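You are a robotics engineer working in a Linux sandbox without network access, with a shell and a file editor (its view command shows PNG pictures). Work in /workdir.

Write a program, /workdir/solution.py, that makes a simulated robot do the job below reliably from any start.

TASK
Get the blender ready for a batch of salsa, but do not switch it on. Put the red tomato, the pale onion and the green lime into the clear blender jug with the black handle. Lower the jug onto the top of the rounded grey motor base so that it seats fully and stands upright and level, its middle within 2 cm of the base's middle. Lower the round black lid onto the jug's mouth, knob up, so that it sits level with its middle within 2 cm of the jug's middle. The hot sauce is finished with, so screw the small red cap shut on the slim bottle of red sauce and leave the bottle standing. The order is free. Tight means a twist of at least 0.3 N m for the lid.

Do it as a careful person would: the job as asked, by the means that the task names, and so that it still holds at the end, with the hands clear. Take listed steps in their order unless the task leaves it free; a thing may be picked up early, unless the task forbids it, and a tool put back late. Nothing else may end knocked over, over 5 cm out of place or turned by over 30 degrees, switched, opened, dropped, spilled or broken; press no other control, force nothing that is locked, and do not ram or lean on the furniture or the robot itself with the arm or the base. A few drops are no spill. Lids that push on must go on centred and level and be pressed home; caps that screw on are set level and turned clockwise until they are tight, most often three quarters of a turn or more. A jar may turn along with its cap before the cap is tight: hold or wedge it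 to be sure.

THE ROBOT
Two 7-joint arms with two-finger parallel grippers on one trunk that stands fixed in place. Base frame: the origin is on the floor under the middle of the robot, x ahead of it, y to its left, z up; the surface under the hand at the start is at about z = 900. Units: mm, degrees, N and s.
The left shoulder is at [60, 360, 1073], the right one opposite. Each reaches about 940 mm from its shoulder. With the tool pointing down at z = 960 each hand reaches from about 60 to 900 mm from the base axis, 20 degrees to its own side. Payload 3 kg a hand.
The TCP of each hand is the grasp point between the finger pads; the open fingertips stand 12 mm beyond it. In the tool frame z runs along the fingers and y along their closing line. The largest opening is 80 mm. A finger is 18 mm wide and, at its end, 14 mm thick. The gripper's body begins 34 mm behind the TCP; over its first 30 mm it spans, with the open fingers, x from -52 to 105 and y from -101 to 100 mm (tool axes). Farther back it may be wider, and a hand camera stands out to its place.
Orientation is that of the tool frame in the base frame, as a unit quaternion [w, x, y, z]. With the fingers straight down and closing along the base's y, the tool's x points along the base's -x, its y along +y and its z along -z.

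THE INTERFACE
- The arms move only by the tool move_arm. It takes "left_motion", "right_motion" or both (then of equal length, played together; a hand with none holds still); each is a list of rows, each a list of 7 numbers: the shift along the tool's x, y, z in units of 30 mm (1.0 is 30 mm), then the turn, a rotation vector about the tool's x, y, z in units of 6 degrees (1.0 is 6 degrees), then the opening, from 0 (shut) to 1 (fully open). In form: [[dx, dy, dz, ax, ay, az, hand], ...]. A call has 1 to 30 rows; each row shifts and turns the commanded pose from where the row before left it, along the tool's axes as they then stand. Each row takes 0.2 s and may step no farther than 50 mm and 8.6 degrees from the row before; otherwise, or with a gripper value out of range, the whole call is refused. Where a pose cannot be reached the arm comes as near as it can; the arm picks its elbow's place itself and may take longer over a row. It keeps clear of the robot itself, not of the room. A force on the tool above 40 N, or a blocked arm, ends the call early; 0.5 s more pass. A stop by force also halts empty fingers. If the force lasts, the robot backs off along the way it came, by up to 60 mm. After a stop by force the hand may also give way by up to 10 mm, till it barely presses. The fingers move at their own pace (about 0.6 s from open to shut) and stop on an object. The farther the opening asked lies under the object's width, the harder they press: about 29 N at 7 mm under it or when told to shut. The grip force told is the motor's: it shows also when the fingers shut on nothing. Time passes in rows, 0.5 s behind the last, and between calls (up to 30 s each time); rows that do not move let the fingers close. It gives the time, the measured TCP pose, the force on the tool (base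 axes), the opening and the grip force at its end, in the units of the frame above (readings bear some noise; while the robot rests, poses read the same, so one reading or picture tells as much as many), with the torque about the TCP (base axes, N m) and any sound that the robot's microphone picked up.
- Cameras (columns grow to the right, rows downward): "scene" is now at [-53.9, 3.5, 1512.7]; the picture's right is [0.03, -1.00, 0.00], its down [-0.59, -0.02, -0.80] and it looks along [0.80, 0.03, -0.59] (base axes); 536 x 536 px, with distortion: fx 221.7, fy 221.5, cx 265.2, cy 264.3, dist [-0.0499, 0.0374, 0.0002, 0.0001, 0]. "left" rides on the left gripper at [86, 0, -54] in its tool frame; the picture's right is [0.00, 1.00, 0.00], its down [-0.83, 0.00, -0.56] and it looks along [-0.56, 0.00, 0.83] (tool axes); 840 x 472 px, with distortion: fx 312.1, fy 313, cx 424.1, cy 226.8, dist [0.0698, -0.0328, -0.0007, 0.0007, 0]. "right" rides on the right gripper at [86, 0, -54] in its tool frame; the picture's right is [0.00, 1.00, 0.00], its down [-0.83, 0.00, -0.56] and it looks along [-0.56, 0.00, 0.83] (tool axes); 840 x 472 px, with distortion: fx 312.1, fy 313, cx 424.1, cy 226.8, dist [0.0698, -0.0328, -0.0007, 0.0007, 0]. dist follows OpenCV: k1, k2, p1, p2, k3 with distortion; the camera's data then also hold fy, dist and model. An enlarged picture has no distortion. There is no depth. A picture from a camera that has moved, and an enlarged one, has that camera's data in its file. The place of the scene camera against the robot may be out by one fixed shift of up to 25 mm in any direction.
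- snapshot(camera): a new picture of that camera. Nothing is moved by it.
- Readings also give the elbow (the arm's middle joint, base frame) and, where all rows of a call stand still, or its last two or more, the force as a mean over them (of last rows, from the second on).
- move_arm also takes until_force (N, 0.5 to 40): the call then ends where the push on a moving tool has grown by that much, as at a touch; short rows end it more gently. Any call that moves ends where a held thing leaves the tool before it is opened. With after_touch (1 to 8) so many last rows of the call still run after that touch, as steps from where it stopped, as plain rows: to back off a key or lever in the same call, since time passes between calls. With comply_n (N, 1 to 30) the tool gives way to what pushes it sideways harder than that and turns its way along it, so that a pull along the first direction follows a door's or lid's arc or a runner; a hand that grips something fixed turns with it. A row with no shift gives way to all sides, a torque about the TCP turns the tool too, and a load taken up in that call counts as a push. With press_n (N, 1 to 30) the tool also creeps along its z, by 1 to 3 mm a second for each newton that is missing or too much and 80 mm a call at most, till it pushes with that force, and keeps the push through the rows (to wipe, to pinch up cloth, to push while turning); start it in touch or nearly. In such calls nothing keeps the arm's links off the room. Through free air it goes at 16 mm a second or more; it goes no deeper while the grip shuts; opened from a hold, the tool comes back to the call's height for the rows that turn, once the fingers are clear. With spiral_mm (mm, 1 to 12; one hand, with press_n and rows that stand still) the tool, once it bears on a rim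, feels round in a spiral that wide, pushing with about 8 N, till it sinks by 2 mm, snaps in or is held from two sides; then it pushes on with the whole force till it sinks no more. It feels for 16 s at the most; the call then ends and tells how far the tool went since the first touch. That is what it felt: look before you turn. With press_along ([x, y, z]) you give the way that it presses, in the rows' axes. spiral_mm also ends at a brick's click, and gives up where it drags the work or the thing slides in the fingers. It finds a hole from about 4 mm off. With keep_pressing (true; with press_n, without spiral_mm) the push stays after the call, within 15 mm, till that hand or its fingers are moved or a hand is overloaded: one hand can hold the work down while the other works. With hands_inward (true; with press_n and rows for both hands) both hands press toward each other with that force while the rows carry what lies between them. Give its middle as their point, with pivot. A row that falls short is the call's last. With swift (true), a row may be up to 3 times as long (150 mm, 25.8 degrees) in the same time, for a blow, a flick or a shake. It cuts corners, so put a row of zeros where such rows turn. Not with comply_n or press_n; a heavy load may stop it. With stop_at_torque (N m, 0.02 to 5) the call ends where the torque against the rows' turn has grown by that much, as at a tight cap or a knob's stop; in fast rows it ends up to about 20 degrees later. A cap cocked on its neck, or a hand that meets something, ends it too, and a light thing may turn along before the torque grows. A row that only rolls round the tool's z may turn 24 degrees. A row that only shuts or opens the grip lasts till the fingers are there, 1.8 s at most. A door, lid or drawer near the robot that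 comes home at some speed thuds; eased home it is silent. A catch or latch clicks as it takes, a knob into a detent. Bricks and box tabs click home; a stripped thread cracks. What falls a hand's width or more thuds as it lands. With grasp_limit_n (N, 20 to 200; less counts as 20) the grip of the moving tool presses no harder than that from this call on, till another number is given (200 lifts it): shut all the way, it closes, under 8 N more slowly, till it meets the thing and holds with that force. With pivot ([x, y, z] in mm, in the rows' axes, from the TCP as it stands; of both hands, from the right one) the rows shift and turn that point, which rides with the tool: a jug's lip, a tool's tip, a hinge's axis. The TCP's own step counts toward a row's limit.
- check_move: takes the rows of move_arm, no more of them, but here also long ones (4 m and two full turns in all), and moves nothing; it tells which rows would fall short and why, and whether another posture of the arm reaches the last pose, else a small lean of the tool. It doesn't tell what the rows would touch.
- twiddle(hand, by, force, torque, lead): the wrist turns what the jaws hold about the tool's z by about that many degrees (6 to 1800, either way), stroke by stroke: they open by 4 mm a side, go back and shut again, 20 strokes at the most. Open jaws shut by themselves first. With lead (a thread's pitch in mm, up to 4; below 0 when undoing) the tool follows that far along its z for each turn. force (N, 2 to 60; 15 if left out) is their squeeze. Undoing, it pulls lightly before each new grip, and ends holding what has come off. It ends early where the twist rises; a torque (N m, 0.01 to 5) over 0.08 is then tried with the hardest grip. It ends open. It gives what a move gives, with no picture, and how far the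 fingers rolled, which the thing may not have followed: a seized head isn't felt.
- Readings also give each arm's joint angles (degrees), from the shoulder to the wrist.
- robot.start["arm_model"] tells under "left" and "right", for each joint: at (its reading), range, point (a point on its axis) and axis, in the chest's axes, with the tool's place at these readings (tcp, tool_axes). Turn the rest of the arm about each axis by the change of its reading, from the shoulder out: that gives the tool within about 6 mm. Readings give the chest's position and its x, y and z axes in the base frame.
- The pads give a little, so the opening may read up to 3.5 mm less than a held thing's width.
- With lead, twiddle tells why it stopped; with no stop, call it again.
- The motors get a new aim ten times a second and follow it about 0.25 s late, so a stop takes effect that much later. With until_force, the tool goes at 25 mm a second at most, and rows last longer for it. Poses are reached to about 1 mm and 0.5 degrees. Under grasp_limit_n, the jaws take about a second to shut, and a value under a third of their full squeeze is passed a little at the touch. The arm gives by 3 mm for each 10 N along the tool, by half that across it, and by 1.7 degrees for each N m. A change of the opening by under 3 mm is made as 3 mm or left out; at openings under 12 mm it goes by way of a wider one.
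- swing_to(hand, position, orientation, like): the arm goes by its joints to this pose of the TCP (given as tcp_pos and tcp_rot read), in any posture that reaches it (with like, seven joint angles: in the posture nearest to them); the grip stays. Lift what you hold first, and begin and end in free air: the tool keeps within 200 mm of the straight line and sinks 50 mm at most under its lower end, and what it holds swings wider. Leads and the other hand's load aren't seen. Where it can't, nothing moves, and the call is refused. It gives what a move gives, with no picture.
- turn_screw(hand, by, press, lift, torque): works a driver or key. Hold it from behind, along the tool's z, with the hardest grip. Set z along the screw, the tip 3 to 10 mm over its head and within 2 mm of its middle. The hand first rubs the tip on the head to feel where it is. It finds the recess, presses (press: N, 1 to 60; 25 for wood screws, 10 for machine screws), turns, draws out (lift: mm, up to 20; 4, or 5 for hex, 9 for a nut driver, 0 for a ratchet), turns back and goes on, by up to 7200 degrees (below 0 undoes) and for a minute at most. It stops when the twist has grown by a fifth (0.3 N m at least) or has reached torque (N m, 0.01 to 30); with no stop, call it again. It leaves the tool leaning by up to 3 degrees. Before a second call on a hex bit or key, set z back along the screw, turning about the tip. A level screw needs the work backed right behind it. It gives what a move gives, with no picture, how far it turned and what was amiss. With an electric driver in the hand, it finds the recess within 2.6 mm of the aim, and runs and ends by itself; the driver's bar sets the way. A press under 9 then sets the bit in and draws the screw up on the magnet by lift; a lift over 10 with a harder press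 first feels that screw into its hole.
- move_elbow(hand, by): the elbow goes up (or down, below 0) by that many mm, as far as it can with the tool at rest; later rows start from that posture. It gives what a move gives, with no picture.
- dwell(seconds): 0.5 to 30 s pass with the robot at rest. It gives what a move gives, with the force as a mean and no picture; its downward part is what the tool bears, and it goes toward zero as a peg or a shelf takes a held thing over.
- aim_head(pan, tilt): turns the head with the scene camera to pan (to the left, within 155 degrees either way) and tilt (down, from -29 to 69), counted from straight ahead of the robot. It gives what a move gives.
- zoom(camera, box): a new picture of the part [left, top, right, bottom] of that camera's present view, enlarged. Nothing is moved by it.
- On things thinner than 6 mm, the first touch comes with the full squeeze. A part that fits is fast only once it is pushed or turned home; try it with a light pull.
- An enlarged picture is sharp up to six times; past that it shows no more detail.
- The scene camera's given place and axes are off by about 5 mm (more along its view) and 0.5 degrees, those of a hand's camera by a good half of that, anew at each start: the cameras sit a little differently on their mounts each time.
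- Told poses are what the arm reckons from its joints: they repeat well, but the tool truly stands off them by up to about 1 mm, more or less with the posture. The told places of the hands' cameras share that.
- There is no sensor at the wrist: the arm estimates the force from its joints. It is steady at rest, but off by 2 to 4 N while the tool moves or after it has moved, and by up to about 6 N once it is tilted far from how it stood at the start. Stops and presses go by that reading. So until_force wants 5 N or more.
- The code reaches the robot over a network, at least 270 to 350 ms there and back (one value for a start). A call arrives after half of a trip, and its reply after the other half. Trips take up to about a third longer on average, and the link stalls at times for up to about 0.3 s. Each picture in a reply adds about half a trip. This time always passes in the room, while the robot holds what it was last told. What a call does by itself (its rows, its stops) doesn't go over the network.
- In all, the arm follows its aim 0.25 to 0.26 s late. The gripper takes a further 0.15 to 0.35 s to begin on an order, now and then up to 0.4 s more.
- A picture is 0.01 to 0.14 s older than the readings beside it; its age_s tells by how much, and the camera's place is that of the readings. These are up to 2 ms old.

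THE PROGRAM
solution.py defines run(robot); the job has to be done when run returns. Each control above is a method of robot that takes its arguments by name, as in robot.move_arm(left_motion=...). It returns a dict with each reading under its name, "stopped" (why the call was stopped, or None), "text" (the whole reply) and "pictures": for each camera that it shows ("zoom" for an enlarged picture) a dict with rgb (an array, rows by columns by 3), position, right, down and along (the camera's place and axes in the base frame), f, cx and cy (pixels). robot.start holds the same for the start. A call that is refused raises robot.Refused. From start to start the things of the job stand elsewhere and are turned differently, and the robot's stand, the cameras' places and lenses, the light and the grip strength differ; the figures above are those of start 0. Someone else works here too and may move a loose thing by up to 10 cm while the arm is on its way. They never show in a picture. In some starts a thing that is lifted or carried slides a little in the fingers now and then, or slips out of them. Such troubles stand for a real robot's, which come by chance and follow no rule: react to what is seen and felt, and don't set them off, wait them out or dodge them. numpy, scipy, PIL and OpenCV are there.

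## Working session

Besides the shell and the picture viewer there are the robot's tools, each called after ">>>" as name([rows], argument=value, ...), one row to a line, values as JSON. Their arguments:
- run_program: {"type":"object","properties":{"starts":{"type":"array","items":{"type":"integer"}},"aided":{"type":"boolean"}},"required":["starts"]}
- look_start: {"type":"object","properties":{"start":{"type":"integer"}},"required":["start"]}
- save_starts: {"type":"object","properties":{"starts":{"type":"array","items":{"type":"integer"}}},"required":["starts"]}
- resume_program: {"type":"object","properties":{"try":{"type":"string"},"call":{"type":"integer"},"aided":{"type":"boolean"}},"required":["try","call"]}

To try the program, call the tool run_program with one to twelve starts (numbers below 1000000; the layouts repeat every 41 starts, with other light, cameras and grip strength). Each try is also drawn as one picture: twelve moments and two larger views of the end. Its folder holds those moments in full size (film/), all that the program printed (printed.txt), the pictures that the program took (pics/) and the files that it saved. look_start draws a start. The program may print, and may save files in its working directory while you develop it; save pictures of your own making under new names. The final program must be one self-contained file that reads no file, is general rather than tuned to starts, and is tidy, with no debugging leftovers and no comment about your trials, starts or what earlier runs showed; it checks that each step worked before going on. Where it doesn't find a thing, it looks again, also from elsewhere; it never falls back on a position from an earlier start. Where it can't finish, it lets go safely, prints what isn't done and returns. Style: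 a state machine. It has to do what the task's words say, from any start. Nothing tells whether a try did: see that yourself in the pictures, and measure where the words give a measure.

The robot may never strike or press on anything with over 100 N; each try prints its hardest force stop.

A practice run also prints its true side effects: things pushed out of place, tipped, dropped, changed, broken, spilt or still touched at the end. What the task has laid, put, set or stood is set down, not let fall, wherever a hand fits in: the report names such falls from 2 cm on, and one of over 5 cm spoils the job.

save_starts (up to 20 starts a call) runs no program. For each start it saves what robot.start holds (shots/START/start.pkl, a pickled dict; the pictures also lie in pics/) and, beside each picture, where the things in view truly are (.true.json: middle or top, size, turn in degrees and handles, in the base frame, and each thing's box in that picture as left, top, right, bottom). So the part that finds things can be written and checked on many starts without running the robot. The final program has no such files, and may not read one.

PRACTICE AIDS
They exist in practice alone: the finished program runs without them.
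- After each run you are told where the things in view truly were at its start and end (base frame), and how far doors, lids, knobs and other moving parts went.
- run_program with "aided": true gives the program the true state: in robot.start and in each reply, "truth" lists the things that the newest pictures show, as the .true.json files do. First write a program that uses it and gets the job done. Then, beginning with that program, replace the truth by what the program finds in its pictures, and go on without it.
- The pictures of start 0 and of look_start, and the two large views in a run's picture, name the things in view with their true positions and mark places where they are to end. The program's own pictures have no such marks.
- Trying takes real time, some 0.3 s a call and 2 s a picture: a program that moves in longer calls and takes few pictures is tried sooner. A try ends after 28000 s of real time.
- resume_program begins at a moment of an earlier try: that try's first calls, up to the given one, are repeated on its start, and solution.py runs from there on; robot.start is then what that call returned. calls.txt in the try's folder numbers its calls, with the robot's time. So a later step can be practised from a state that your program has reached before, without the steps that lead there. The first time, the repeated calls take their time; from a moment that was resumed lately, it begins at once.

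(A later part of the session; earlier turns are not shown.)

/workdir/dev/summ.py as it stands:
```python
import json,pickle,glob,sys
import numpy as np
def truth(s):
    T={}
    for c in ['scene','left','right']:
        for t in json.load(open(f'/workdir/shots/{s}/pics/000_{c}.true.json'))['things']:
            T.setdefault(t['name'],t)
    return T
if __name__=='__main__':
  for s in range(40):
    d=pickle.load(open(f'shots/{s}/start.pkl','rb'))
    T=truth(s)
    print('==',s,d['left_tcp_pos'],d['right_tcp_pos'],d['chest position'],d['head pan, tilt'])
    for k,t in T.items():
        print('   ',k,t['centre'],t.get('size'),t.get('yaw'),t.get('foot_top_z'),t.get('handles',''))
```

```bash
cd /workdir; cat > dev/summ2.py <<'E'
import sys; sys.path.insert(0,'dev')
from summ import *
for s in range(60):
    T=truth(s)
    r=f'{s:2d} '
    for k in ['tomato','onion','lime','blender jug','blender','blender lid','hot sauce bottle','microwave time dial']:
        t=T.get(k)
        if t is None: r+=' -- '; continue
        r+=f"{k.split()[-1][:3]}({t['centre'][0]:.0f},{t['centre'][1]:.0f}"+(f";{t['yaw']:.0f}" if k in('blender jug','blender') else '')+") "
    r+=' '.join(k for k in T if k.split()[0] not in('tomato','onion','lime','blender','hot','microwave'))
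    r+=str(T['tomato']['foot_top_z'])
    print(r)
E
python3 dev/summ2.py
cat > dev/mont.py <<'E'
import sys,cv2,numpy as np
out=sys.argv[1]; cols=int(sys.argv[2]); sc=float(sys.argv[3]); fs=sys.argv[4:]
ims=[]
for f in fs:
    i=cv2.imread(f); i=cv2.resize(i,None,fx=sc,fy=sc,interpolation=cv2.INTER_AREA if sc<1 else cv2.INTER_CUBIC)
    cv2.putText(i,f.replace('/pics','').replace('.png','')[-28:],(4,14),0,0.45,(0,255,255),1); ims.append(i)
h=max(i.shape[0] for i in ims); w=max(i.shape[1] for i in ims)
rows=(len(ims)+cols-1)//cols
M=np.zeros((rows*h,cols*w,3),np.uint8)
for k,i in enumerate(ims): M[k//cols*h:k//cols*h+i.shape[0],k%cols*w:k%cols*w+i.shape[1]]=i
cv2.imwrite(out,M)
E
python3 dev/mont.py v/a.png 2 1 shots/{1,2,3,5,13,20}/pics/000_right.png
```

```text
 0 tom(522,-209) oni(499,9) lim(491,-109) jug(663,152;-90) ble(706,-102;-101) lid(495,204) bot(815,-246) dia(483,362) [900.0, 950.0]
 1 tom(425,-241) oni(404,-11) lim(478,-122) jug(797,130;-90) ble(620,-90;-90) lid(514,198) bot(597,-217) dia(433,361) [900.0, 950.0]
 2 tom(458,-250) oni(455,1) lim(464,-118) jug(864,96;-90) ble(643,-15;-172) lid(690,227) bot(656,-225) dia(483,362) [900.0, 950.0]
 3 tom(522,-309) oni(466,-51) lim(558,-6) jug(755,132;-90) ble(715,-138;-78) lid(539,177) bot(510,-179) dia(483,311) [900.0, 950.0]
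 4 tom(544,-231) oni(444,58) lim(469,-58) jug(633,187;-90) ble(726,-57;-82) lid(454,204) bot(565,-119) dia(433,362) [900.0, 950.0]
 5 tom(402,-164) oni(438,109) lim(401,-26) jug(865,87;-90) ble(660,100;-9) lid(462,276) bot(530,-223) dia(433,411) [900.0, 950.0]
 6 tom(449,-232) oni(522,-3) lim(566,-140) jug(746,134;-90) ble(754,-132;-169) lid(460,150) bot(557,-285) dia(433,311) [900.0, 950.0]
 7 tom(403,-207) oni(466,58) lim(479,-180) jug(649,238;-90) ble(644,-57;28) lid(457,264) bot(807,-170) dia(433,412) [900.0, 950.0]
 8 tom(536,-189) oni(551,-7) lim(627,-137) jug(830,194;-90) ble(821,-92;-108) lid(554,186) bot(711,-257) dia(533,362) [900.0, 950.0]
 9 tom(520,-314) oni(429,-55) lim(446,-176) jug(681,138;-90) ble(615,-158;-74) lid(525,137) bot(597,-316) dia(433,311) [900.0, 950.0]
10 tom(496,-238) oni(490,-20) lim(505,-149) jug(692,118;-90) ble(670,-140;-90) lid(531,158) bot(693,-303) dia(483,312) [900.0, 950.0]
11 tom(567,-238) oni(476,27) lim(442,-118) jug(755,136;-90) ble(781,-70;-180) lid(482,215) bot(631,-119) dia(433,362) [900.0, 950.0]
12 tom(397,-169) oni(398,99) lim(402,-74) jug(854,121;-90) ble(587,-67;3) lid(471,272) bot(564,-215) dia(433,412) [900.0, 950.0]
13 tom(536,-237) oni(511,-12) lim(471,-126) jug(912,37;-90) ble(701,-59;128) lid(568,226) bot(635,-234) dia(483,361) [900.0, 950.0]
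14 tom(421,-267) oni(591,93) lim(409,3) jug(821,118;-90) ble(592,-89;-26) lid(425,214) bot(640,-278) dia(433,361) [900.0, 950.0]
15 tom(397,-219) oni(458,-38) lim(485,-164) jug(658,138;-90) ble(701,-106;29) lid(468,111) bot(547,-291) dia(433,312) [900.0, 950.0]
16 tom(575,-165) oni(589,45) lim(575,-51) jug(769,138;-90) ble(733,-131;-178) lid(423,167) bot(465,-247) dia(433,362) [900.0, 950.0]
17 tom(485,-294) oni(451,-49) lim(412,-171) jug(657,137;-90) ble(732,-164;-167) lid(467,159) bot(497,-164) dia(433,311) [900.0, 950.0]
18 tom(408,-180) oni(621,-99) lim(457,-73) jug(645,75;-90) ble(851,-26;39) lid(471,225) bot(638,-251) dia(433,362) [900.0, 950.0]
19 tom(458,-147) oni(571,-19) lim(456,-8) jug(760,195;-90) ble(810,-36;176) lid(482,231) bot(599,-169) dia(483,411) [900.0, 950.0]
20 tom(451,-173) oni(394,140) lim(409,7) jug(795,233;-90) ble(678,-29;-91) lid(431,319) bot(493,-27) dia(383,462) [900.0, 950.0]
21 tom(484,-245) oni(408,54) lim(492,-97) jug(685,143;-90) ble(796,-97;-84) lid(451,214) bot(795,-249) dia(433,361) [900.0, 950.0]
22 tom(511,-182) oni(509,44) lim(592,-81) jug(735,156;-90) ble(762,-66;22) lid(560,180) bot(908,-223) dia(533,362) [900.0, 950.0]
23 tom(550,-190) oni(409,-62) lim(457,-173) jug(659,95;-90) ble(751,-163;13) lid(451,171) bot(517,-298) dia(433,312) [900.0, 950.0]
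24 tom(325,-25) oni(340,180) lim(309,-122) jug(724,269;-90) ble(540,72;-77) lid(505,268) bot(402,-126) dia(333,512) lid[900.0, 950.0]
25 tom(447,-269) oni(414,88) lim(475,-134) jug(841,83;-90) ble(620,-90;-90) lid(604,146) bot(597,-231) dia(433,361) [900.0, 950.0]
26 tom(478,-226) oni(605,28) lim(505,-66) jug(753,193;-90) ble(779,-40;23) lid(516,216) bot(623,-214) dia(483,362) [900.0, 950.0]
27 tom(508,-248) oni(513,38) lim(507,-127) jug(727,131;-90) ble(690,-114;-83) lid(514,223) bot(653,-264) dia(483,361) [900.0, 950.0]
28 tom(486,-316) oni(412,7) lim(467,-108) jug(826,39;-90) ble(620,-140;-90) lid(588,80) bot(634,-261) dia(433,311) [900.0, 950.0]
29 tom(476,-223) oni(416,32) lim(448,-111) jug(694,176;-90) ble(620,-90;-90) lid(434,218) bot(617,-275) dia(433,362) [900.0, 950.0]
30 tom(495,-180) oni(459,81) lim(402,-113) jug(655,200;-90) ble(704,-27;-138) lid(460,230) bot(772,-219) dia(433,412) [900.0, 950.0]
31 tom(541,-239) oni(436,54) lim(593,42) jug(825,81;-90) ble(620,-90;-90) lid(441,214) bot(398,-133) dia(433,362) [900.0, 950.0]
32 tom(490,231) oni(360,373) lim(506,424) jug(550,638;-45) ble(766,504;125) lid(363,581) bot(403,267)  -- right wall cupboard door[900.0, 950.0]
33 tom(417,-304) oni(467,-8) lim(653,-163) jug(747,144;-90) ble(794,-139;95) lid(455,147) bot(566,-272) dia(433,311) [900.0, 950.0]
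34 tom(453,-170) oni(603,-1) lim(450,69) jug(764,219;-90) ble(807,-46;11) lid(517,274) bot(647,-202)  -- [900.0, 950.0]
35 tom(509,-191) oni(506,50) lim(523,-110) jug(724,95;-90) ble(826,-129;-5) lid(499,208) bot(672,-241)  -- [900.0, 950.0]
36 tom(549,-228) oni(499,134) lim(535,-89) jug(889,50;-90) ble(710,-50;-8) lid(673,220) bot(667,-220) dia(483,361) [900.0, 950.0]
37 tom(527,-260) oni(459,20) lim(570,52) jug(835,105;-90) ble(801,-115;-12) lid(554,228) bot(544,-77) dia(483,361) [900.0, 950.0]
38 tom(402,-255) oni(421,1) lim(486,-141) jug(753,148;-90) ble(656,-93;-7) lid(520,178) bot(789,-208) dia(433,362) [900.0, 950.0]
39 tom(473,-316) oni(463,-17) lim(571,4) jug(685,98;-90) ble(834,-145;-11) lid(502,173) bot(588,-266) dia(483,312) [900.0, 950.0]
40 tom(481,-210) oni(490,80) lim(488,-71) jug(660,241;-90) ble(638,-37;-80) lid(496,204) bot(624,-222) dia(483,412) [900.0, 950.0]
41 tom(522,-209) oni(499,9) lim(491,-109) jug(663,152;-90) ble(706,-102;-101) lid(495,204) bot(815,-246) dia(483,361) [900.0, 950.0]
42 tom(425,-241) oni(404,-11) lim(478,-122) jug(797,130;-90) ble(620,-90;-90) lid(514,198) bot(597,-217) dia(433,362) [900.0, 950.0]
43 tom(458,-250) oni(455,1) lim(464,-118) jug(864,96;-90) ble(643,-15;-172) lid(690,227) bot(656,-225) dia(483,361) [900.0, 950.0]
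44 tom(522,-309) oni(466,-51) lim(558,-6) jug(755,132;-90) ble(715,-138;-77) lid(539,177) bot(510,-179) dia(483,312) [900.0, 950.0]
45 tom(544,-231) oni(444,58) lim(469,-58) jug(633,187;-90) ble(726,-57;-82) lid(454,204) bot(565,-119) dia(433,361) [900.0, 950.0]
46 tom(402,-164) oni(438,109) lim(401,-26) jug(865,87;-90) ble(660,100;-9) lid(462,276) bot(530,-223) dia(433,411) [900.0, 950.0]
47 tom(449,-232) oni(522,-3) lim(566,-140) jug(746,134;-90) ble(754,-132;-169) lid(460,150) bot(557,-285) dia(433,312) [900.0, 950.0]
48 tom(403,-207) oni(466,58) lim(479,-180) jug(649,238;-90) ble(644,-57;28) lid(457,264) bot(807,-170)  -- [900.0, 950.0]
49 tom(536,-189) oni(551,-7) lim(627,-137) jug(830,194;-90) ble(821,-92;-108) lid(554,186) bot(711,-257) dia(533,362) [900.0, 950.0]
50 tom(520,-314) oni(429,-55) lim(446,-176) jug(681,138;-90) ble(615,-158;-74) lid(525,137) bot(597,-316) dia(433,311) [900.0, 950.0]
51 tom(496,-238) oni(490,-20) lim(505,-149) jug(692,118;-90) ble(670,-140;-90) lid(531,158) bot(693,-303) dia(483,312) [900.0, 950.0]
52 tom(567,-238) oni(476,27) lim(442,-118) jug(755,136;-90) ble(781,-70;-180) lid(482,215) bot(631,-119) dia(433,361) [900.0, 950.0]
53 tom(397,-169) oni(398,99) lim(402,-74) jug(854,121;-90) ble(587,-67;3) lid(471,272) bot(564,-215) dia(433,411) [900.0, 950.0]
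54 tom(536,-237) oni(511,-12) lim(471,-126) jug(912,37;-90) ble(701,-59;128) lid(568,226) bot(635,-234) dia(483,362) [900.0, 950.0]
55 tom(421,-267) oni(591,93) lim(409,3) jug(821,118;-90) ble(592,-89;-26) lid(425,214) bot(640,-278) dia(433,362) [900.0, 950.0]
56 tom(397,-219) oni(458,-38) lim(485,-164) jug(658,138;-90) ble(701,-106;29) lid(468,111) bot(547,-291) dia(433,312) [900.0, 950.0]
57 tom(575,-165) oni(589,45) lim(575,-51) jug(769,138;-90) ble(733,-131;-178) lid(423,167) bot(465,-247) dia(433,362) [900.0, 950.0]
58 tom(485,-294) oni(451,-49) lim(412,-171) jug(657,137;-90) ble(732,-164;-167) lid(467,159) bot(497,-164) dia(433,312) lid[900.0, 950.0]
59 tom(408,-180) oni(621,-99) lim(457,-73) jug(645,75;-90) ble(851,-26;39) lid(471,225) bot(638,-251) dia(433,361) [900.0, 950.0]
```

View /workdir/v/a.png

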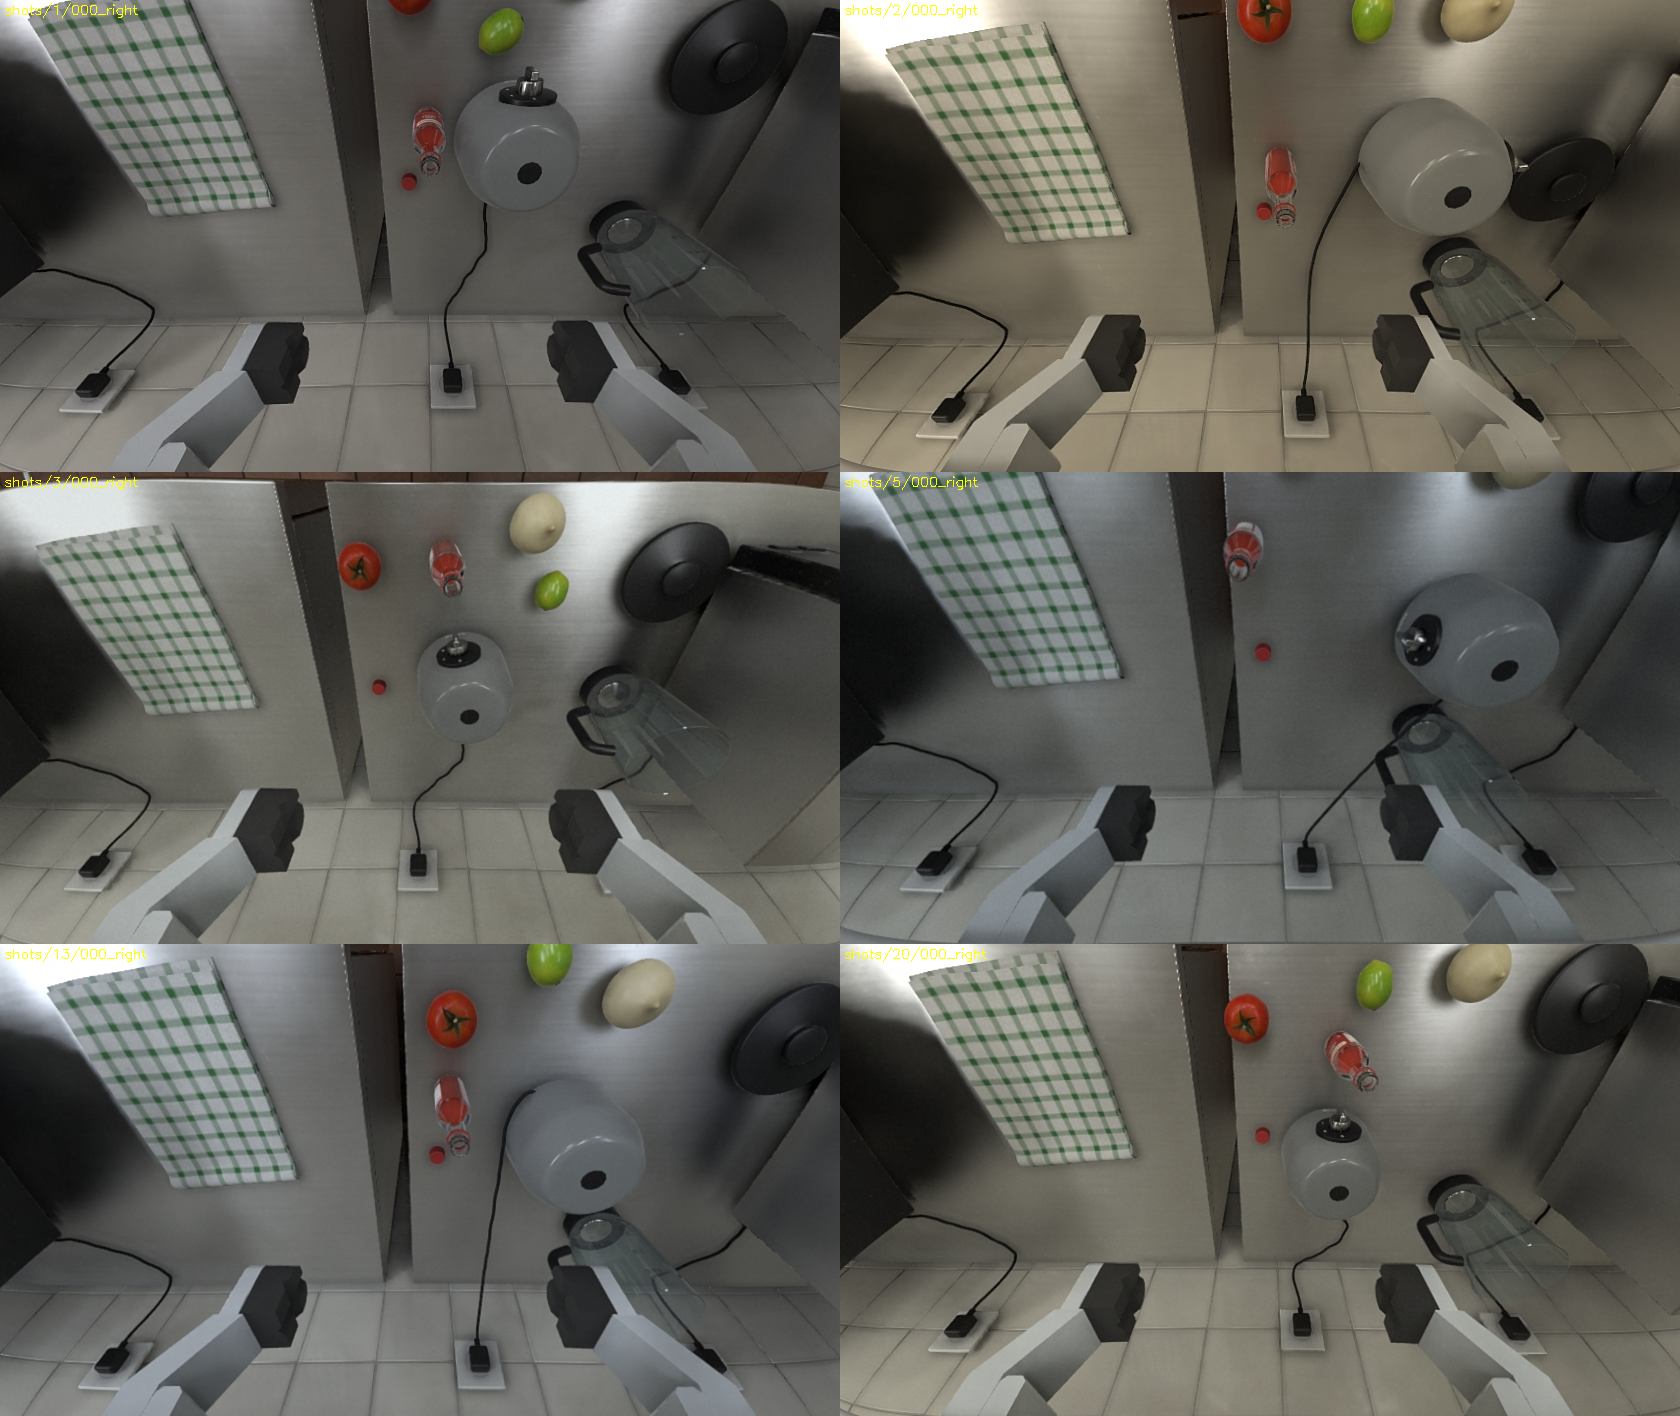

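```bash
cd /workdir; python3 dev/mont.py v/a.png 3 0.8 shots/{32,24,34}/pics/000_{scene,left,right}.png; python3 - <<'E'
import sys; sys.path.insert(0,'dev')
from summ import *
for s in (24,32,58):
    d=pickle.load(open(f'shots/{s}/start.pkl','rb'))
    print(d['text'])
    for k,t in truth(s).items(): print(t)
E
```

```text
clock: 0.0
left_tcp_pos: [428.0, 228.0, 1346.8]
left_tcp_rot: [-0.001, 0.001, 1.0, 0.001]
left_ft_force: [0.0, 0.0, 0.0]
left_wrist_torque: [0.0, 0.0, 0.0]
left_opening: 80.0
left_grip_force: 0.1
left_joint angles: [10.7, -24.7, 6.3, 102.7, 2.6, 101.9, 16.8]
left_elbow: [2.2, 362.0, 1394.1]
right_tcp_pos: [474.5, -100.8, 1332.0]
right_tcp_rot: [0.0, -0.002, 1.0, -0.002]
right_ft_force: [0.0, 0.0, 0.0]
right_wrist_torque: [0.0, 0.0, 0.0]
right_opening: 80.0
right_grip_force: 0.1
right_joint angles: [24.8, -8.6, 6.4, 89.5, 0.8, 99.1, 31.1]
right_elbow: [86.8, -336.8, 1398.0]
chest position: [-0.1, 0.0, 1072.9]
chest axes: [[1.0, 0.0, 0.0], [0.0, 1.0, 0.0], [0.0, 0.0, 1.0]]
head pan, tilt: [9.7, 45.6]
{'name': 'tomato', 'centre': [325.0, -25.0, 925.0], 'size': [66.0, 66.0, 50.0], 'yaw': 106.0, 'tilt': 0, 'foot_top_z': [900.0, 950.0], 'box': [288, 293, 312, 317]}
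{'name': 'blender jug', 'centre': [724.0, 269.0, 1003.0], 'size': [190.0, 136.0, 205.0], 'yaw': -90.0, 'tilt': 0, 'foot_top_z': [900.0, 1105.0], 'handles': [[724.0, 186.0, 1027.0]], 'box': [202, 161, 256, 225]}
{'name': 'onion', 'centre': [340.0, 180.0, 939.0], 'size': [74.0, 74.0, 78.0], 'yaw': -90.0, 'tilt': 0, 'foot_top_z': [900.0, 978.0], 'box': [216, 277, 242, 303]}
{'name': 'lime', 'centre': [309.0, -122.0, 923.0], 'size': [59.0, 48.0, 46.0], 'yaw': -134.0, 'tilt': 0, 'foot_top_z': [900.0, 946.0], 'box': [326, 306, 347, 326]}
{'name': 'blender', 'centre': [540.0, 72.0, 975.0], 'size': [170.0, 170.0, 150.0], 'yaw': -77.0, 'tilt': 0, 'foot_top_z': [900.0, 1050.0], 'box': [251, 208, 302, 270]}
{'name': 'blender lid', 'centre': [505.0, 268.0, 919.0], 'size': [148.0, 144.0, 39.0], 'yaw': -177.0, 'tilt': 0, 'foot_top_z': [900.0, 939.0], 'handles': [[505.0, 268.0, 933.0]], 'box': [196, 236, 240, 268]}
{'name': 'hot sauce bottle', 'centre': [402.0, -126.0, 991.0], 'size': [46.0, 46.0, 183.0], 'yaw': 53.0, 'tilt': 0, 'foot_top_z': [900.0, 1083.0], 'box': [328, 244, 354, 298]}
{'name': 'blender drive', 'centre': [540.0, 72.0, 1046.0], 'moves': 'turns', 'axis': [0.0, 0.0, 1.0], 'pivot': [540.0, 72.0, 1051.0], 'now': -0.0, 'shut_open': [0.0, 180.0], 'box': [272, 216, 282, 221]}
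{'name': 'blender speed dial', 'centre': [450.0, 51.0, 985.0], 'handles': [[451.0, 51.0, 985.0]], 'moves': 'turns', 'axis': [0.97, 0.22, -0.06], 'pivot': [461.0, 54.0, 984.0], 'now': 0.0, 'shut_open': [0.0, 120.0], 'box': [273, 248, 285, 263]}
{'name': 'microwave time dial', 'centre': [333.0, 512.0, 1057.0], 'handles': [[330.0, 512.0, 1057.0]], 'moves': 'turns', 'axis': [1.0, 0.0, 0.0], 'pivot': [344.0, 512.0, 1057.0], 'now': 0.0, 'shut_open': [0.0, 330.0], 'box': [94, 238, 114, 254]}
{'name': 'lid', 'centre': [600.0, -100.0, 909.0], 'size': [28.0, 28.0, 18.0], 'yaw': -90.0, 'tilt': 0, 'foot_top_z': [900.0, 918.0], 'box': [322, 242, 331, 251]}
clock: 0.0
left_tcp_pos: [402.7, 517.4, 1412.7]
left_tcp_rot: [0.0, 0.0, 1.0, 0.0]
left_ft_force: [0.0, 0.0, 0.0]
left_wrist_torque: [0.0, 0.0, 0.0]
left_opening: 80.0
left_grip_force: 0.0
left_joint angles: [-15.8, -20.9, -5.9, 88.5, -2.3, 112.3, -22.2]
left_elbow: [23.0, 357.9, 1396.9]
right_tcp_pos: [410.1, 20.3, 1342.4]
right_tcp_rot: [0.0, 0.0, 1.0, 0.0]
right_ft_force: [0.0, 0.0, 0.0]
right_wrist_torque: [0.0, 0.0, 0.0]
right_opening: 80.0
right_grip_force: 0.2
right_joint angles: [41.7, -2.5, 5.4, 81.0, 0.2, 101.4, 47.2]
right_elbow: [106.0, -309.0, 1392.0]
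chest position: [0.0, -0.0, 1073.0]
chest axes: [[1.0, 0.0004, 0.0], [-0.0004, 1.0, 0.0], [0.0, 0.0, 1.0]]
head pan, tilt: [24.2, 28.6]
{'name': 'tomato', 'centre': [490.0, 231.0, 925.0], 'size': [66.0, 66.0, 50.0], 'yaw': 158.0, 'tilt': 0, 'foot_top_z': [900.0, 950.0], 'box': [270, 325, 288, 345]}
{'name': 'blender jug', 'centre': [550.0, 638.0, 1003.0], 'size': [190.0, 136.0, 205.0], 'yaw': -45.0, 'tilt': 0, 'foot_top_z': [900.0, 1105.0], 'handles': [[609.0, 579.0, 1027.0]], 'box': [165, 254, 217, 310]}
{'name': 'onion', 'centre': [360.0, 373.0, 939.0], 'size': [74.0, 74.0, 78.0], 'yaw': -85.0, 'tilt': 0, 'foot_top_z': [900.0, 978.0], 'box': [212, 337, 235, 360]}
{'name': 'lime', 'centre': [506.0, 424.0, 923.0], 'size': [59.0, 48.0, 46.0], 'yaw': -32.0, 'tilt': 0, 'foot_top_z': [900.0, 946.0], 'box': [227, 310, 241, 324]}
{'name': 'blender', 'centre': [766.0, 504.0, 975.0], 'size': [170.0, 170.0, 150.0], 'yaw': 125.0, 'tilt': 0, 'foot_top_z': [900.0, 1050.0], 'box': [231, 251, 265, 292]}
{'name': 'blender lid', 'centre': [363.0, 581.0, 919.0], 'size': [148.0, 144.0, 39.0], 'yaw': -141.0, 'tilt': 0, 'foot_top_z': [900.0, 939.0], 'handles': [[363.0, 581.0, 933.0]], 'box': [154, 315, 198, 347]}
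{'name': 'hot sauce bottle', 'centre': [403.0, 267.0, 991.0], 'size': [46.0, 46.0, 183.0], 'yaw': 77.0, 'tilt': 0, 'foot_top_z': [900.0, 1083.0], 'box': [250, 310, 265, 361]}
{'name': 'right wall cupboard door', 'centre': [510.0, 617.0, 1799.0], 'handles': [[349.0, 708.0, 1610.0]], 'moves': 'turns', 'axis': [0.0, 0.0, 1.0], 'pivot': [662.0, 452.0, 1800.0], 'now': 0.0, 'shut_open': [0.0, 108.0], 'box': [-51, -96, 240, 149]}
clock: 0.0
left_tcp_pos: [471.1, 116.4, 1375.6]
left_tcp_rot: [0.0, 0.0, 1.0, 0.0]
left_ft_force: [0.0, 0.0, 0.0]
left_wrist_torque: [0.0, 0.0, 0.0]
left_opening: 79.9
left_grip_force: 0.0
left_joint angles: [21.3, -7.0, 8.3, 80.7, 1.1, 106.2, 29.9]
left_elbow: [94.9, 333.1, 1397.0]
right_tcp_pos: [567.3, -364.7, 1319.0]
right_tcp_rot: [0.001, 0.001, 1.0, 0.001]
right_ft_force: [0.0, 0.0, 0.0]
right_wrist_torque: [0.0, 0.0, 0.0]
right_opening: 79.9
right_grip_force: 0.1
right_joint angles: [1.7, -6.1, -2.0, 89.0, -0.1, 97.1, -0.3]
right_elbow: [108.1, -362.0, 1396.0]
chest position: [0.1, 0.0, 1073.0]
chest axes: [[1.0, 0.0, 0.0], [0.0, 1.0, 0.0], [0.0, 0.0, 1.0]]
head pan, tilt: [-1.4, 35.2]
{'name': 'tomato', 'centre': [485.0, -294.0, 925.0], 'size': [66.0, 66.0, 50.0], 'yaw': -173.0, 'tilt': 0, 'foot_top_z': [900.0, 950.0], 'box': [329, 301, 349, 320]}
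{'name': 'blender jug', 'centre': [657.0, 137.0, 1003.0], 'size': [190.0, 136.0, 205.0], 'yaw': -90.0, 'tilt': 0, 'foot_top_z': [900.0, 1105.0], 'handles': [[657.0, 54.0, 1027.0]], 'box': [191, 235, 244, 295]}
{'name': 'onion', 'centre': [451.0, -49.0, 939.0], 'size': [74.0, 74.0, 78.0], 'yaw': -61.0, 'tilt': 0, 'foot_top_z': [900.0, 978.0], 'box': [259, 308, 281, 330]}
{'name': 'lime', 'centre': [412.0, -171.0, 923.0], 'size': [59.0, 48.0, 46.0], 'yaw': 126.0, 'tilt': 0, 'foot_top_z': [900.0, 946.0], 'box': [300, 321, 317, 337]}
{'name': 'blender', 'centre': [732.0, -164.0, 975.0], 'size': [170.0, 170.0, 150.0], 'yaw': -167.0, 'tilt': 0, 'foot_top_z': [900.0, 1050.0], 'box': [274, 239, 314, 285]}
{'name': 'blender lid', 'centre': [467.0, 159.0, 919.0], 'size': [148.0, 144.0, 39.0], 'yaw': 158.0, 'tilt': 0, 'foot_top_z': [900.0, 939.0], 'handles': [[467.0, 159.0, 933.0]], 'box': [188, 303, 232, 337]}
{'name': 'hot sauce bottle', 'centre': [497.0, -164.0, 991.0], 'size': [46.0, 46.0, 183.0], 'yaw': -130.0, 'tilt': 0, 'foot_top_z': [900.0, 1083.0], 'box': [295, 272, 311, 319]}
{'name': 'microwave time dial', 'centre': [433.0, 312.0, 1057.0], 'handles': [[430.0, 312.0, 1057.0]], 'moves': 'turns', 'axis': [1.0, 0.0, 0.0], 'pivot': [444.0, 312.0, 1057.0], 'now': 0.0, 'shut_open': [0.0, 330.0], 'box': [141, 289, 158, 304]}
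{'name': 'blender drive', 'centre': [732.0, -164.0, 1046.0], 'moves': 'turns', 'axis': [0.0, 0.0, 1.0], 'pivot': [732.0, -164.0, 1051.0], 'now': -0.0, 'shut_open': [0.0, 180.0], 'box': [292, 244, 299, 248]}
{'name': 'lid', 'centre': [700.0, -300.0, 909.0], 'size': [28.0, 28.0, 18.0], 'yaw': -90.0, 'tilt': 0, 'foot_top_z': [900.0, 918.0], 'box': [321, 274, 328, 281]}
```

View /workdir/v/a.png

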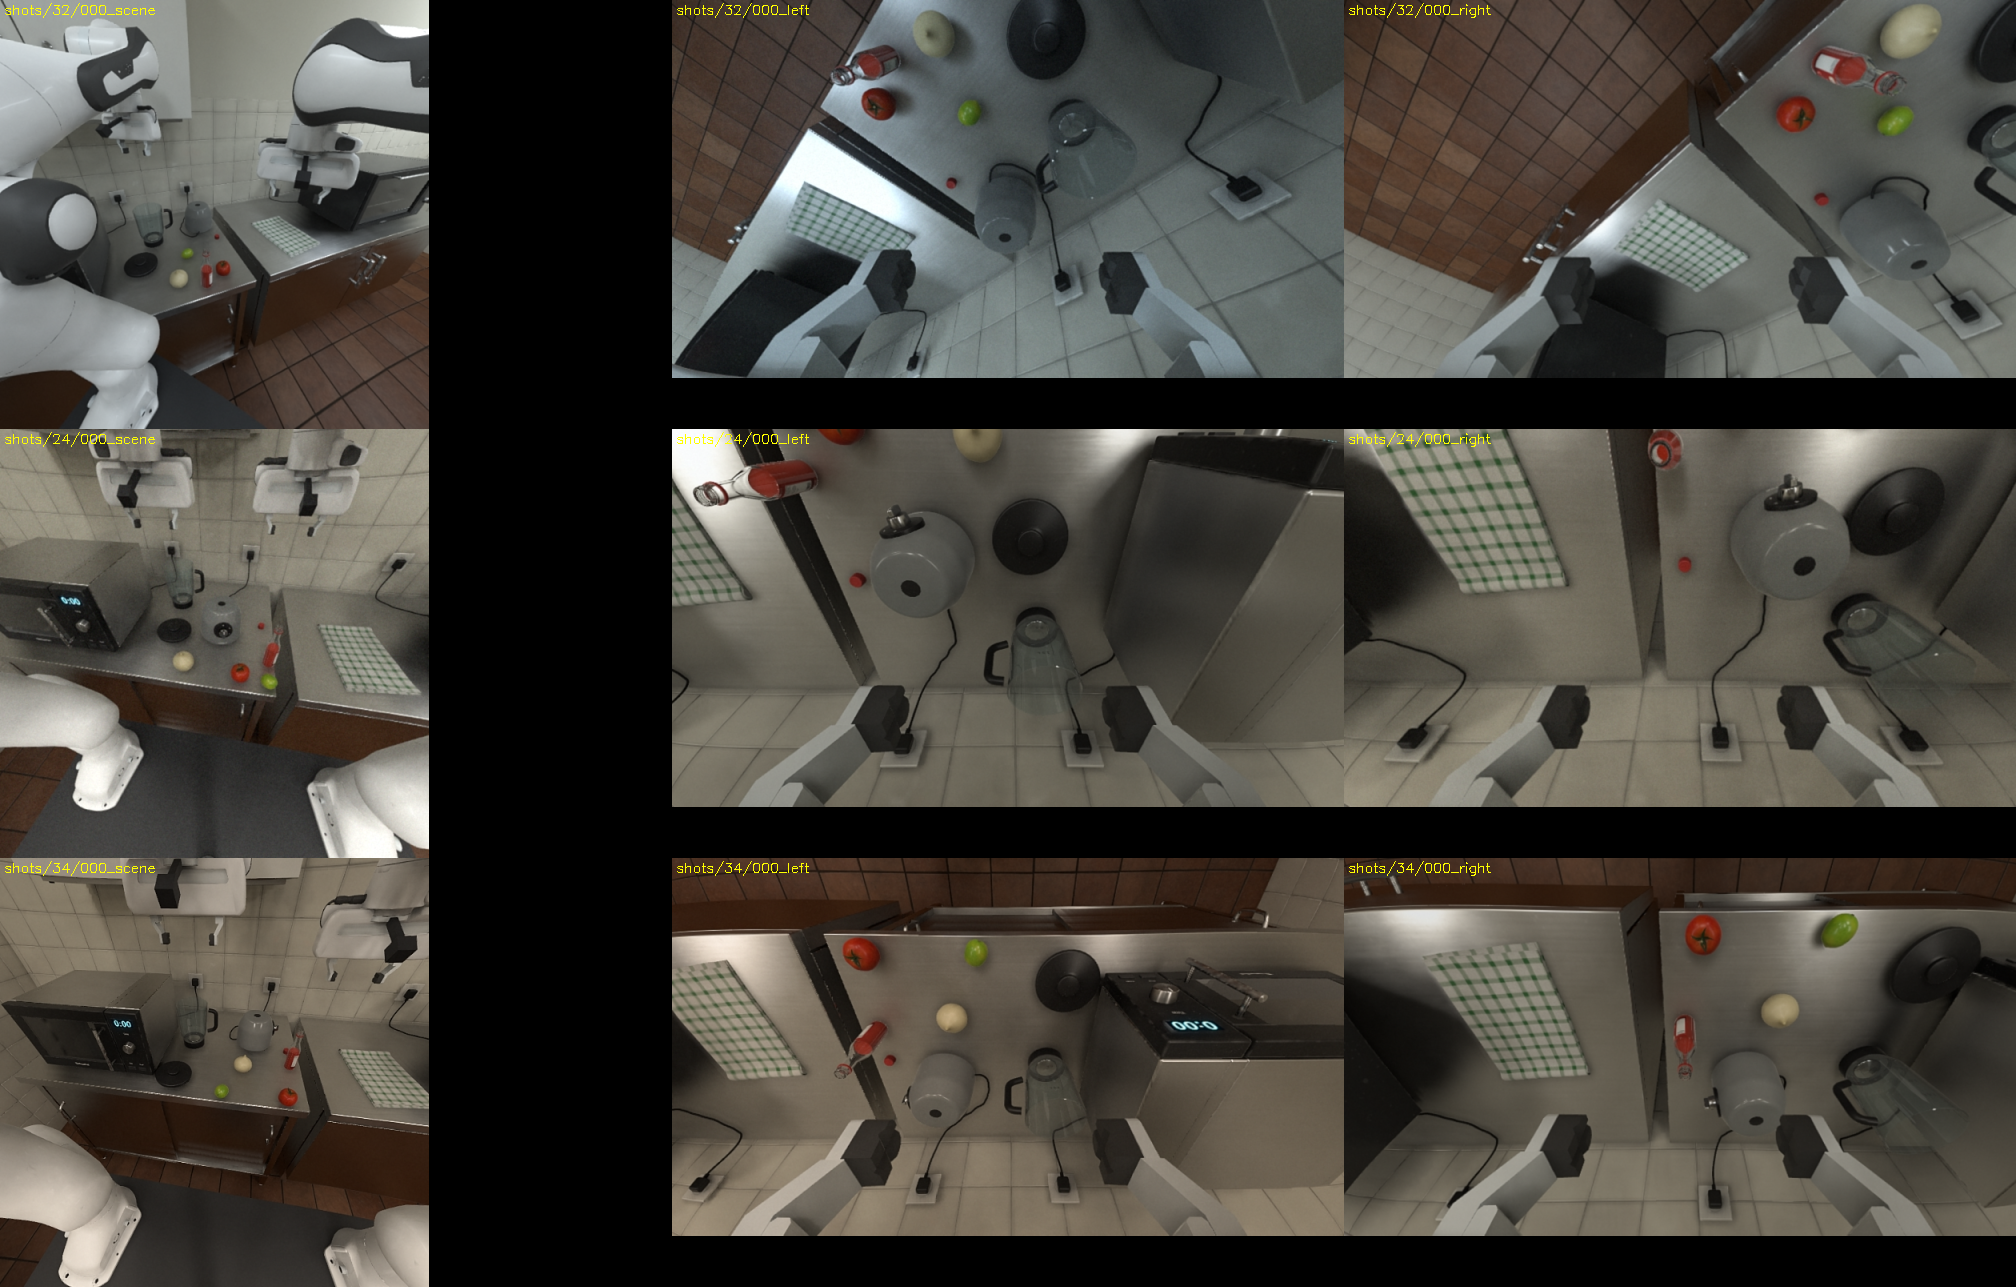

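```bash
cd /workdir; cat > dev/lib0.py <<'E'
import numpy as np, cv2, pickle, time
from scipy.spatial.transform import Rotation as Rot
np.set_printoptions(precision=1, suppress=True, linewidth=200)
def q2R(q): return Rot.from_quat([q[1],q[2],q[3],q[0]]).as_matrix()
def R2q(R):
    x,y,z,w=Rot.from_matrix(R).as_quat(); return [float(w),float(x),float(y),float(z)]
def Rz(d): return Rot.from_euler('z',d,degrees=True).as_matrix()
def Ry(d): return Rot.from_euler('y',d,degrees=True).as_matrix()
def Rx(d): return Rot.from_euler('x',d,degrees=True).as_matrix()
DOWN=np.diag([-1.,1,-1])
def ori(yaw=0,pitch=0,roll=0):
    "pitch 0: down, 90: horizontal pointing along yaw"
    return Rz(yaw)@Ry(-pitch)@DOWN@Rz(roll)
class B:
    def __init__(s,robot):
        s.r=robot; s.last=robot.start; s.g={h:min(1,robot.start[h+'_opening']/80) for h in('left','right')}; s.n=0; s.truth={}
        s.upd(robot.start)
    def upd(s,o):
        if 'left_tcp_pos' in o: s.last=o
        for t in o.get('truth',[]) or []:
            if isinstance(t,dict): s.truth[t['name']]=t
        return o
    def pose(s,h): return np.array(s.last[h+'_tcp_pos'],float),q2R(s.last[h+'_tcp_rot'])
    def rows(s,h,p,R,g=None,step=35,ang=7):
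        p0,R0=s.pose(h)
        if g is None: g=s.g[h]
        p=np.array(p,float)
        if R is None: R=R0
        rv=Rot.from_matrix(R0.T@R).as_rotvec()
        n=int(max(1,np.ceil(np.linalg.norm(p-p0)/step),np.ceil(np.degrees(np.linalg.norm(rv))/ang)))
        out=[]
        for i in range(n):
            Ri=R0@Rot.from_rotvec(rv*i/n).as_matrix()
            out.append([*map(float,Ri.T@(p-p0)/n/30),*map(float,np.degrees(rv)/n/6),float(g)])
        return out
    def go(s,h,p,R=None,g=None,step=35,ang=7,quiet=False,**kw):
        rows=s.rows(h,p,R,g,step,ang)
        if g is not None: s.g[h]=g
        for i in range(0,len(rows),30):
            o=s.upd(s.r.move_arm(**{h+'_motion':rows[i:i+30]},**kw))
            if o['stopped']: break
        if not quiet: s.rep(h,'go',p)
        return o
    def rep(s,h,tag='',p=None):
        o=s.last
        print(tag,h,'t',o['clock'],'tgt',None if p is None else np.array(p,float),'at',o[h+'_tcp_pos'],'F',o[h+'_ft_force'],'T',o[h+'_wrist_torque'],'op',o[h+'_opening'],'gf',o[h+'_grip_force'],'q',o[h+'_joint angles'],'stop',o['stopped'], [l for l in o['text'].split('\n') if 'sound' in l.lower() or 'heard' in l.lower()])
    def grip(s,h,g,**kw):
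        s.g[h]=g
        o=s.upd(s.r.move_arm(**{h+'_motion':[[0,0,0,0,0,0,g]]*2},**kw)); s.rep(h,'grip'); return o
    def save(s,pic,name):
        cv2.imwrite(f'{name}.png',pic['rgb'][...,::-1]); pickle.dump((pic,{k:v for k,v in s.last.items() if k!='pictures'}),open(f'{name}.pkl','wb'))
    def snap(s,cam,name=None):
        o=s.upd(s.r.snapshot(camera=cam)); p=o['pictures'][cam]
        if name: s.save(p,name)
        return p
    def zoom(s,cam,box,name=None):
        o=s.upd(s.r.zoom(camera=cam,box=[int(b) for b in box])); p=o['pictures']['zoom']
        if name: s.save(p,name)
        return p
def proj(c,P):
    P=np.asarray(P,float)-c['position']
    x=P@c['right']/(P@c['along']); y=P@c['down']/(P@c['along'])
    d=c.get('dist')
    if d is not None:
        r2=x*x+y*y; k=1+d[0]*r2+d[1]*r2*r2+d[4]*r2**3
        x,y=x*k+2*d[2]*x*y+d[3]*(r2+2*x*x),y*k+d[2]*(r2+2*y*y)+2*d[3]*x*y
    return np.stack([c['cx']+c['f']*x,c['cy']+c.get('fy',c['f'])*y],-1)
CAMP=np.array([86.,0,-54]); CAMA=np.array([-0.5617,0,0.8274])
def lookpose(target,dist,R):
    "TCP position so that the camera looks at target from dist"
    return np.array(target,float)-R@CAMA*dist-R@CAMP
E
cat > dev/e1.py <<'E'
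def run(robot):
    b=B(robot)
    print(robot.start.keys()); print(robot.start.get('truth'))
    print([a for a in dir(robot) if not a.startswith('_')])
    # right hand close-ups
    R=ori(0,0)
    o=b.go('right',[520,-246,1200],R)
    print(o['text']); print(o.keys(), o['pictures'].keys())
    p=b.snap('right','r1')
    for nm,P,half in [('bottle',[815,-246,1000],90),('neck',[815,-246,1070],30),('cap',[750,-250,909],30),('base',[706,-102,990],110)]:
        u=proj(p,P); z=b.zoom('right',[u[0]-half,u[1]-half,u[0]+half,u[1]+half],'z_'+nm); print(nm,{k:v for k,v in z.items() if k!='rgb'},z['rgb'].shape)
    print(b.last['text'])
    R=ori(0,45)
    b.go('right',[680,-246,1130],R)
    p=b.snap('right','r2')
    for nm,P,half in [('bottle2',[815,-246,1000],160),('neck2',[815,-246,1070],50)]:
        u=proj(p,P); z=b.zoom('right',[u[0]-half,max(0,u[1]-half),u[0]+half,min(471,u[1]+half)],'z_'+nm)
    b.go('right',[450,-350,1350],ori(0,0))
    b.go('left',[480,150,1250],ori(0,0))
    p=b.snap('left','l1')
    for nm,P,half in [('jug',[663,160,1020],150),('lid',[495,204,919],90)]:
        u=proj(p,P); z=b.zoom('left',[u[0]-half,max(0,u[1]-half),u[0]+half,min(471,u[1]+half)],'z_'+nm)
    b.go('left',[400,100,1100],ori(0,30))
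    p=b.snap('left','l2')
    for nm,P,half in [('jug2',[663,160,1020],150),('base2',[706,-102,990],120)]:
        u=proj(p,P); z=b.zoom('left',[max(0,u[0]-half),max(0,u[1]-half),u[0]+half,min(471,u[1]+half)],'z_'+nm)
    b.go('left',[350,150,1000],ori(0,20))
    p=b.snap('left','l3')
    for nm,P,half in [('lid2',[495,204,919],130)]:
        u=proj(p,P); z=b.zoom('left',[max(0,u[0]-half),max(0,u[1]-half),u[0]+half,min(471,u[1]+half)],'z_'+nm)
    b.go('left',[400,170,1250],ori(0,-10))
    b.go('left',[600,177,1250],ori(0,-30))
    p=b.snap('left','l4')
    b.snap('scene','s1')
    b.zoom('scene',[190,200,350,330],'z_scene')
E
cat > dev/mk.sh <<'E'
#!/bin/bash
cat /workdir/dev/lib0.py /workdir/dev/$1 > /workdir/solution.py
E
chmod +x dev/mk.sh; dev/mk.sh e1.py
```

```text
(no output)
```

>>> run_program(starts=[0], aided=true)

```text
start 0: the program ran to its end; ended at 28 s after 27 calls; force stops 0; side effects: none; picture: runs/004_start0/film.png
truly, at the start (base frame, mm): tomato middle [522.0, -209.0, 925.0], turned 128.0 degrees; blender jug middle [663.0, 152.0, 1003.0], turned -90.0 degrees; onion middle [499.0, 9.0, 939.0], turned -109.0 degrees; lime middle [491.0, -109.0, 923.0], turned -28.0 degrees; blender middle [706.0, -102.0, 975.0], turned -101.0 degrees; blender lid middle [495.0, 204.0, 919.0], turned 97.0 degrees; hot sauce bottle middle [815.0, -246.0, 991.0], turned 56.0 degrees; microwave time dial middle [483.0, 362.0, 1057.0], turned to 0.0 degrees (shut 0.0, open 330.0)
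truly, at the end (base frame, mm): tomato middle [522.0, -209.0, 925.0], turned 128.0 degrees; blender jug middle [663.0, 152.0, 1003.0], turned -90.0 degrees; onion middle [499.0, 9.0, 939.0], turned -109.0 degrees; lime middle [491.0, -109.0, 923.0], turned -28.0 degrees; blender middle [706.0, -102.0, 975.0], turned -101.0 degrees; blender lid middle [495.0, 204.0, 919.0], turned 97.0 degrees; hot sauce bottle middle [815.0, -246.0, 991.0], turned 56.0 degrees; microwave time dial middle [483.0, 362.0, 1057.0], turned to 0.0 degrees (shut 0.0, open 330.0); microwave start button middle [492.0, 340.0, 949.0], slid to -0.0 (shut 0.0, open 2.0); blender drive middle [706.0, -102.0, 1046.0], turned to -0.0 degrees (shut 0.0, open 180.0); blender speed dial middle [615.0, -85.0, 985.0], turned to 0.0 degrees (shut 0.0, open 120.0); microwave stop button middle [492.0, 384.0, 949.0], slid to -0.0 (shut 0.0, open 2.0)
truly, parts that move: microwave time dial turns from 0 (shut) to 330 (open) degrees: 0 at the start, 0 to 0 on the way, 0 at the end; blender drive turns from 0 (shut) to 180 (open) degrees: -0 at the start, -0 to -0 on the way, -0 at the end; blender speed dial turns from 0 (shut) to 120 (open) degrees: 0 at the start, 0 to 0 on the way, 0 at the end; microwave start button slides from 0 (shut) to 2 (open) mm: -0 at the start, -0 to -0 on the way, -0 at the end; microwave stop button slides from 0 (shut) to 2 (open) mm: -0 at the start, -0 to -0 on the way, -0 at the end
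ition': array([ 433.3, -246. , 1255.2]), 'right': array([ 0.,  1., -0.]), 'down': array([ 0.8, -0. ,  0.6]), 'along': array([ 0.6, -0. , -0.8]), 'f': 2482.7, 'cx': 444.8, 'cy': -112.3, 'age_s': 0.021} (475, 840, 3)
base {'position': array([ 433.3, -246. , 1255.2]), 'right': array([ 0.,  1., -0.]), 'down': array([ 0.8, -0. ,  0.6]), 'along': array([ 0.6, -0. , -0.8]), 'f': 684.5, 'cx': 160.2, 'cy': 99.8, 'age_s': 0.027} (475, 840, 3)
clock: 2.2
left_tcp_pos: [390.4, 126.7, 1415.0]
left_tcp_rot: [-0.001, 0.0, 1.0, 0.0]
left_ft_force: [-0.4, -0.5, -0.5]
left_wrist_torque: [0.11, -0.02, -0.14]
left_opening: 79.9
left_grip_force: 0.1
left_joint angles: [28.0, -15.9, 5.3, 83.4, 1.6, 112.5, 33.7]
left_elbow: [50.2, 357.2, 1399.0]
right_tcp_pos: [519.6, -246.4, 1200.5]
right_tcp_rot: [-0.001, 0.0, 1.0, 0.0]
right_ft_force: [0.4, -0.8, 1.6]
right_wrist_torque: [-0.03, -0.18, 0.05]
right_opening: 79.9
right_grip_force: 0.0
right_joint angles: [5.3, -16.0, 7.4, 116.8, 2.1, 79.2, 12.1]
right_elbow: [51.1, -350.1, 1399.1]
right joints allow a turn about the tool's z of: [110.0, -230.0]
chest position: [-0.2, -0.2, 1073.1]
chest axes: [[1.0, 0.0, 0.0003], [0.0, 1.0, 0.0], [-0.0003, 0.0, 1.0]]
head pan, tilt: [1.8, 36.5]
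go right t 7.2 tgt [ 680. -246. 1130.] at [680.1, -245.4, 1129.6] F [-0.9, -1.9, 0.5] T [-0.15, -0.21, 0.44] op 79.9 gf 0.1 q [-4.2, -1.9, 12.1, 128.7, -33.4, 10.0, 38.8] stop None []
go right t 11.7 tgt [ 450. -350. 1350.] at [449.2, -350.6, 1349.8] F [0.0, -0.1, 0.3] T [-0.12, -0.1, 0.17] op 79.9 gf 0.1 q [1.9, -24.9, -0.6, 102.7, 0.3, 101.8, 1.5] stop None []
go left t 13.7 tgt [ 480.  150. 1250.] at [480.1, 150.1, 1250.6] F [-0.9, -1.0, 0.7] T [0.19, -0.06, -0.14] op 79.9 gf 0.0 q [24.8, -15.7, 1.5, 109.3, 0.5, 86.6, 26.2] stop None []
go left t 17.4 tgt [ 400.  100. 1100.] at [400.7, 100.0, 1099.0] F [-3.3, -0.7, 0.4] T [0.14, -0.05, -0.01] op 79.9 gf 0.0 q [23.8, -34.5, 17.8, 154.6, -15.7, 36.0, 51.7] stop None []
go left t 20.7 tgt [ 350.  150. 1000.] at [349.6, 149.9, 1000.1] F [-1.8, -1.5, 2.1] T [-0.03, -0.19, -0.16] op 79.9 gf 0.1 q [28.2, -36.6, 12.6, 169.1, -10.0, 31.6, 47.3] stop None []
go left t 24.3 tgt [ 400.  170. 1250.] at [401.5, 169.9, 1249.7] F [-0.5, 0.4, 1.2] T [-0.01, -0.12, -0.1] op 79.9 gf 0.0 q [30.4, -23.5, -2.9, 115.1, 3.4, 97.4, 27.8] stop None []
go left t 26.6 tgt [ 600.  177. 1250.] at [600.0, 178.2, 1248.9] F [1.4, 0.2, -0.1] T [0.1, 0.03, -0.1] op 79.9 gf 0.1 q [19.5, 32.8, -9.3, 43.1, 14.6, 133.4, 17.8] stop None []
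```

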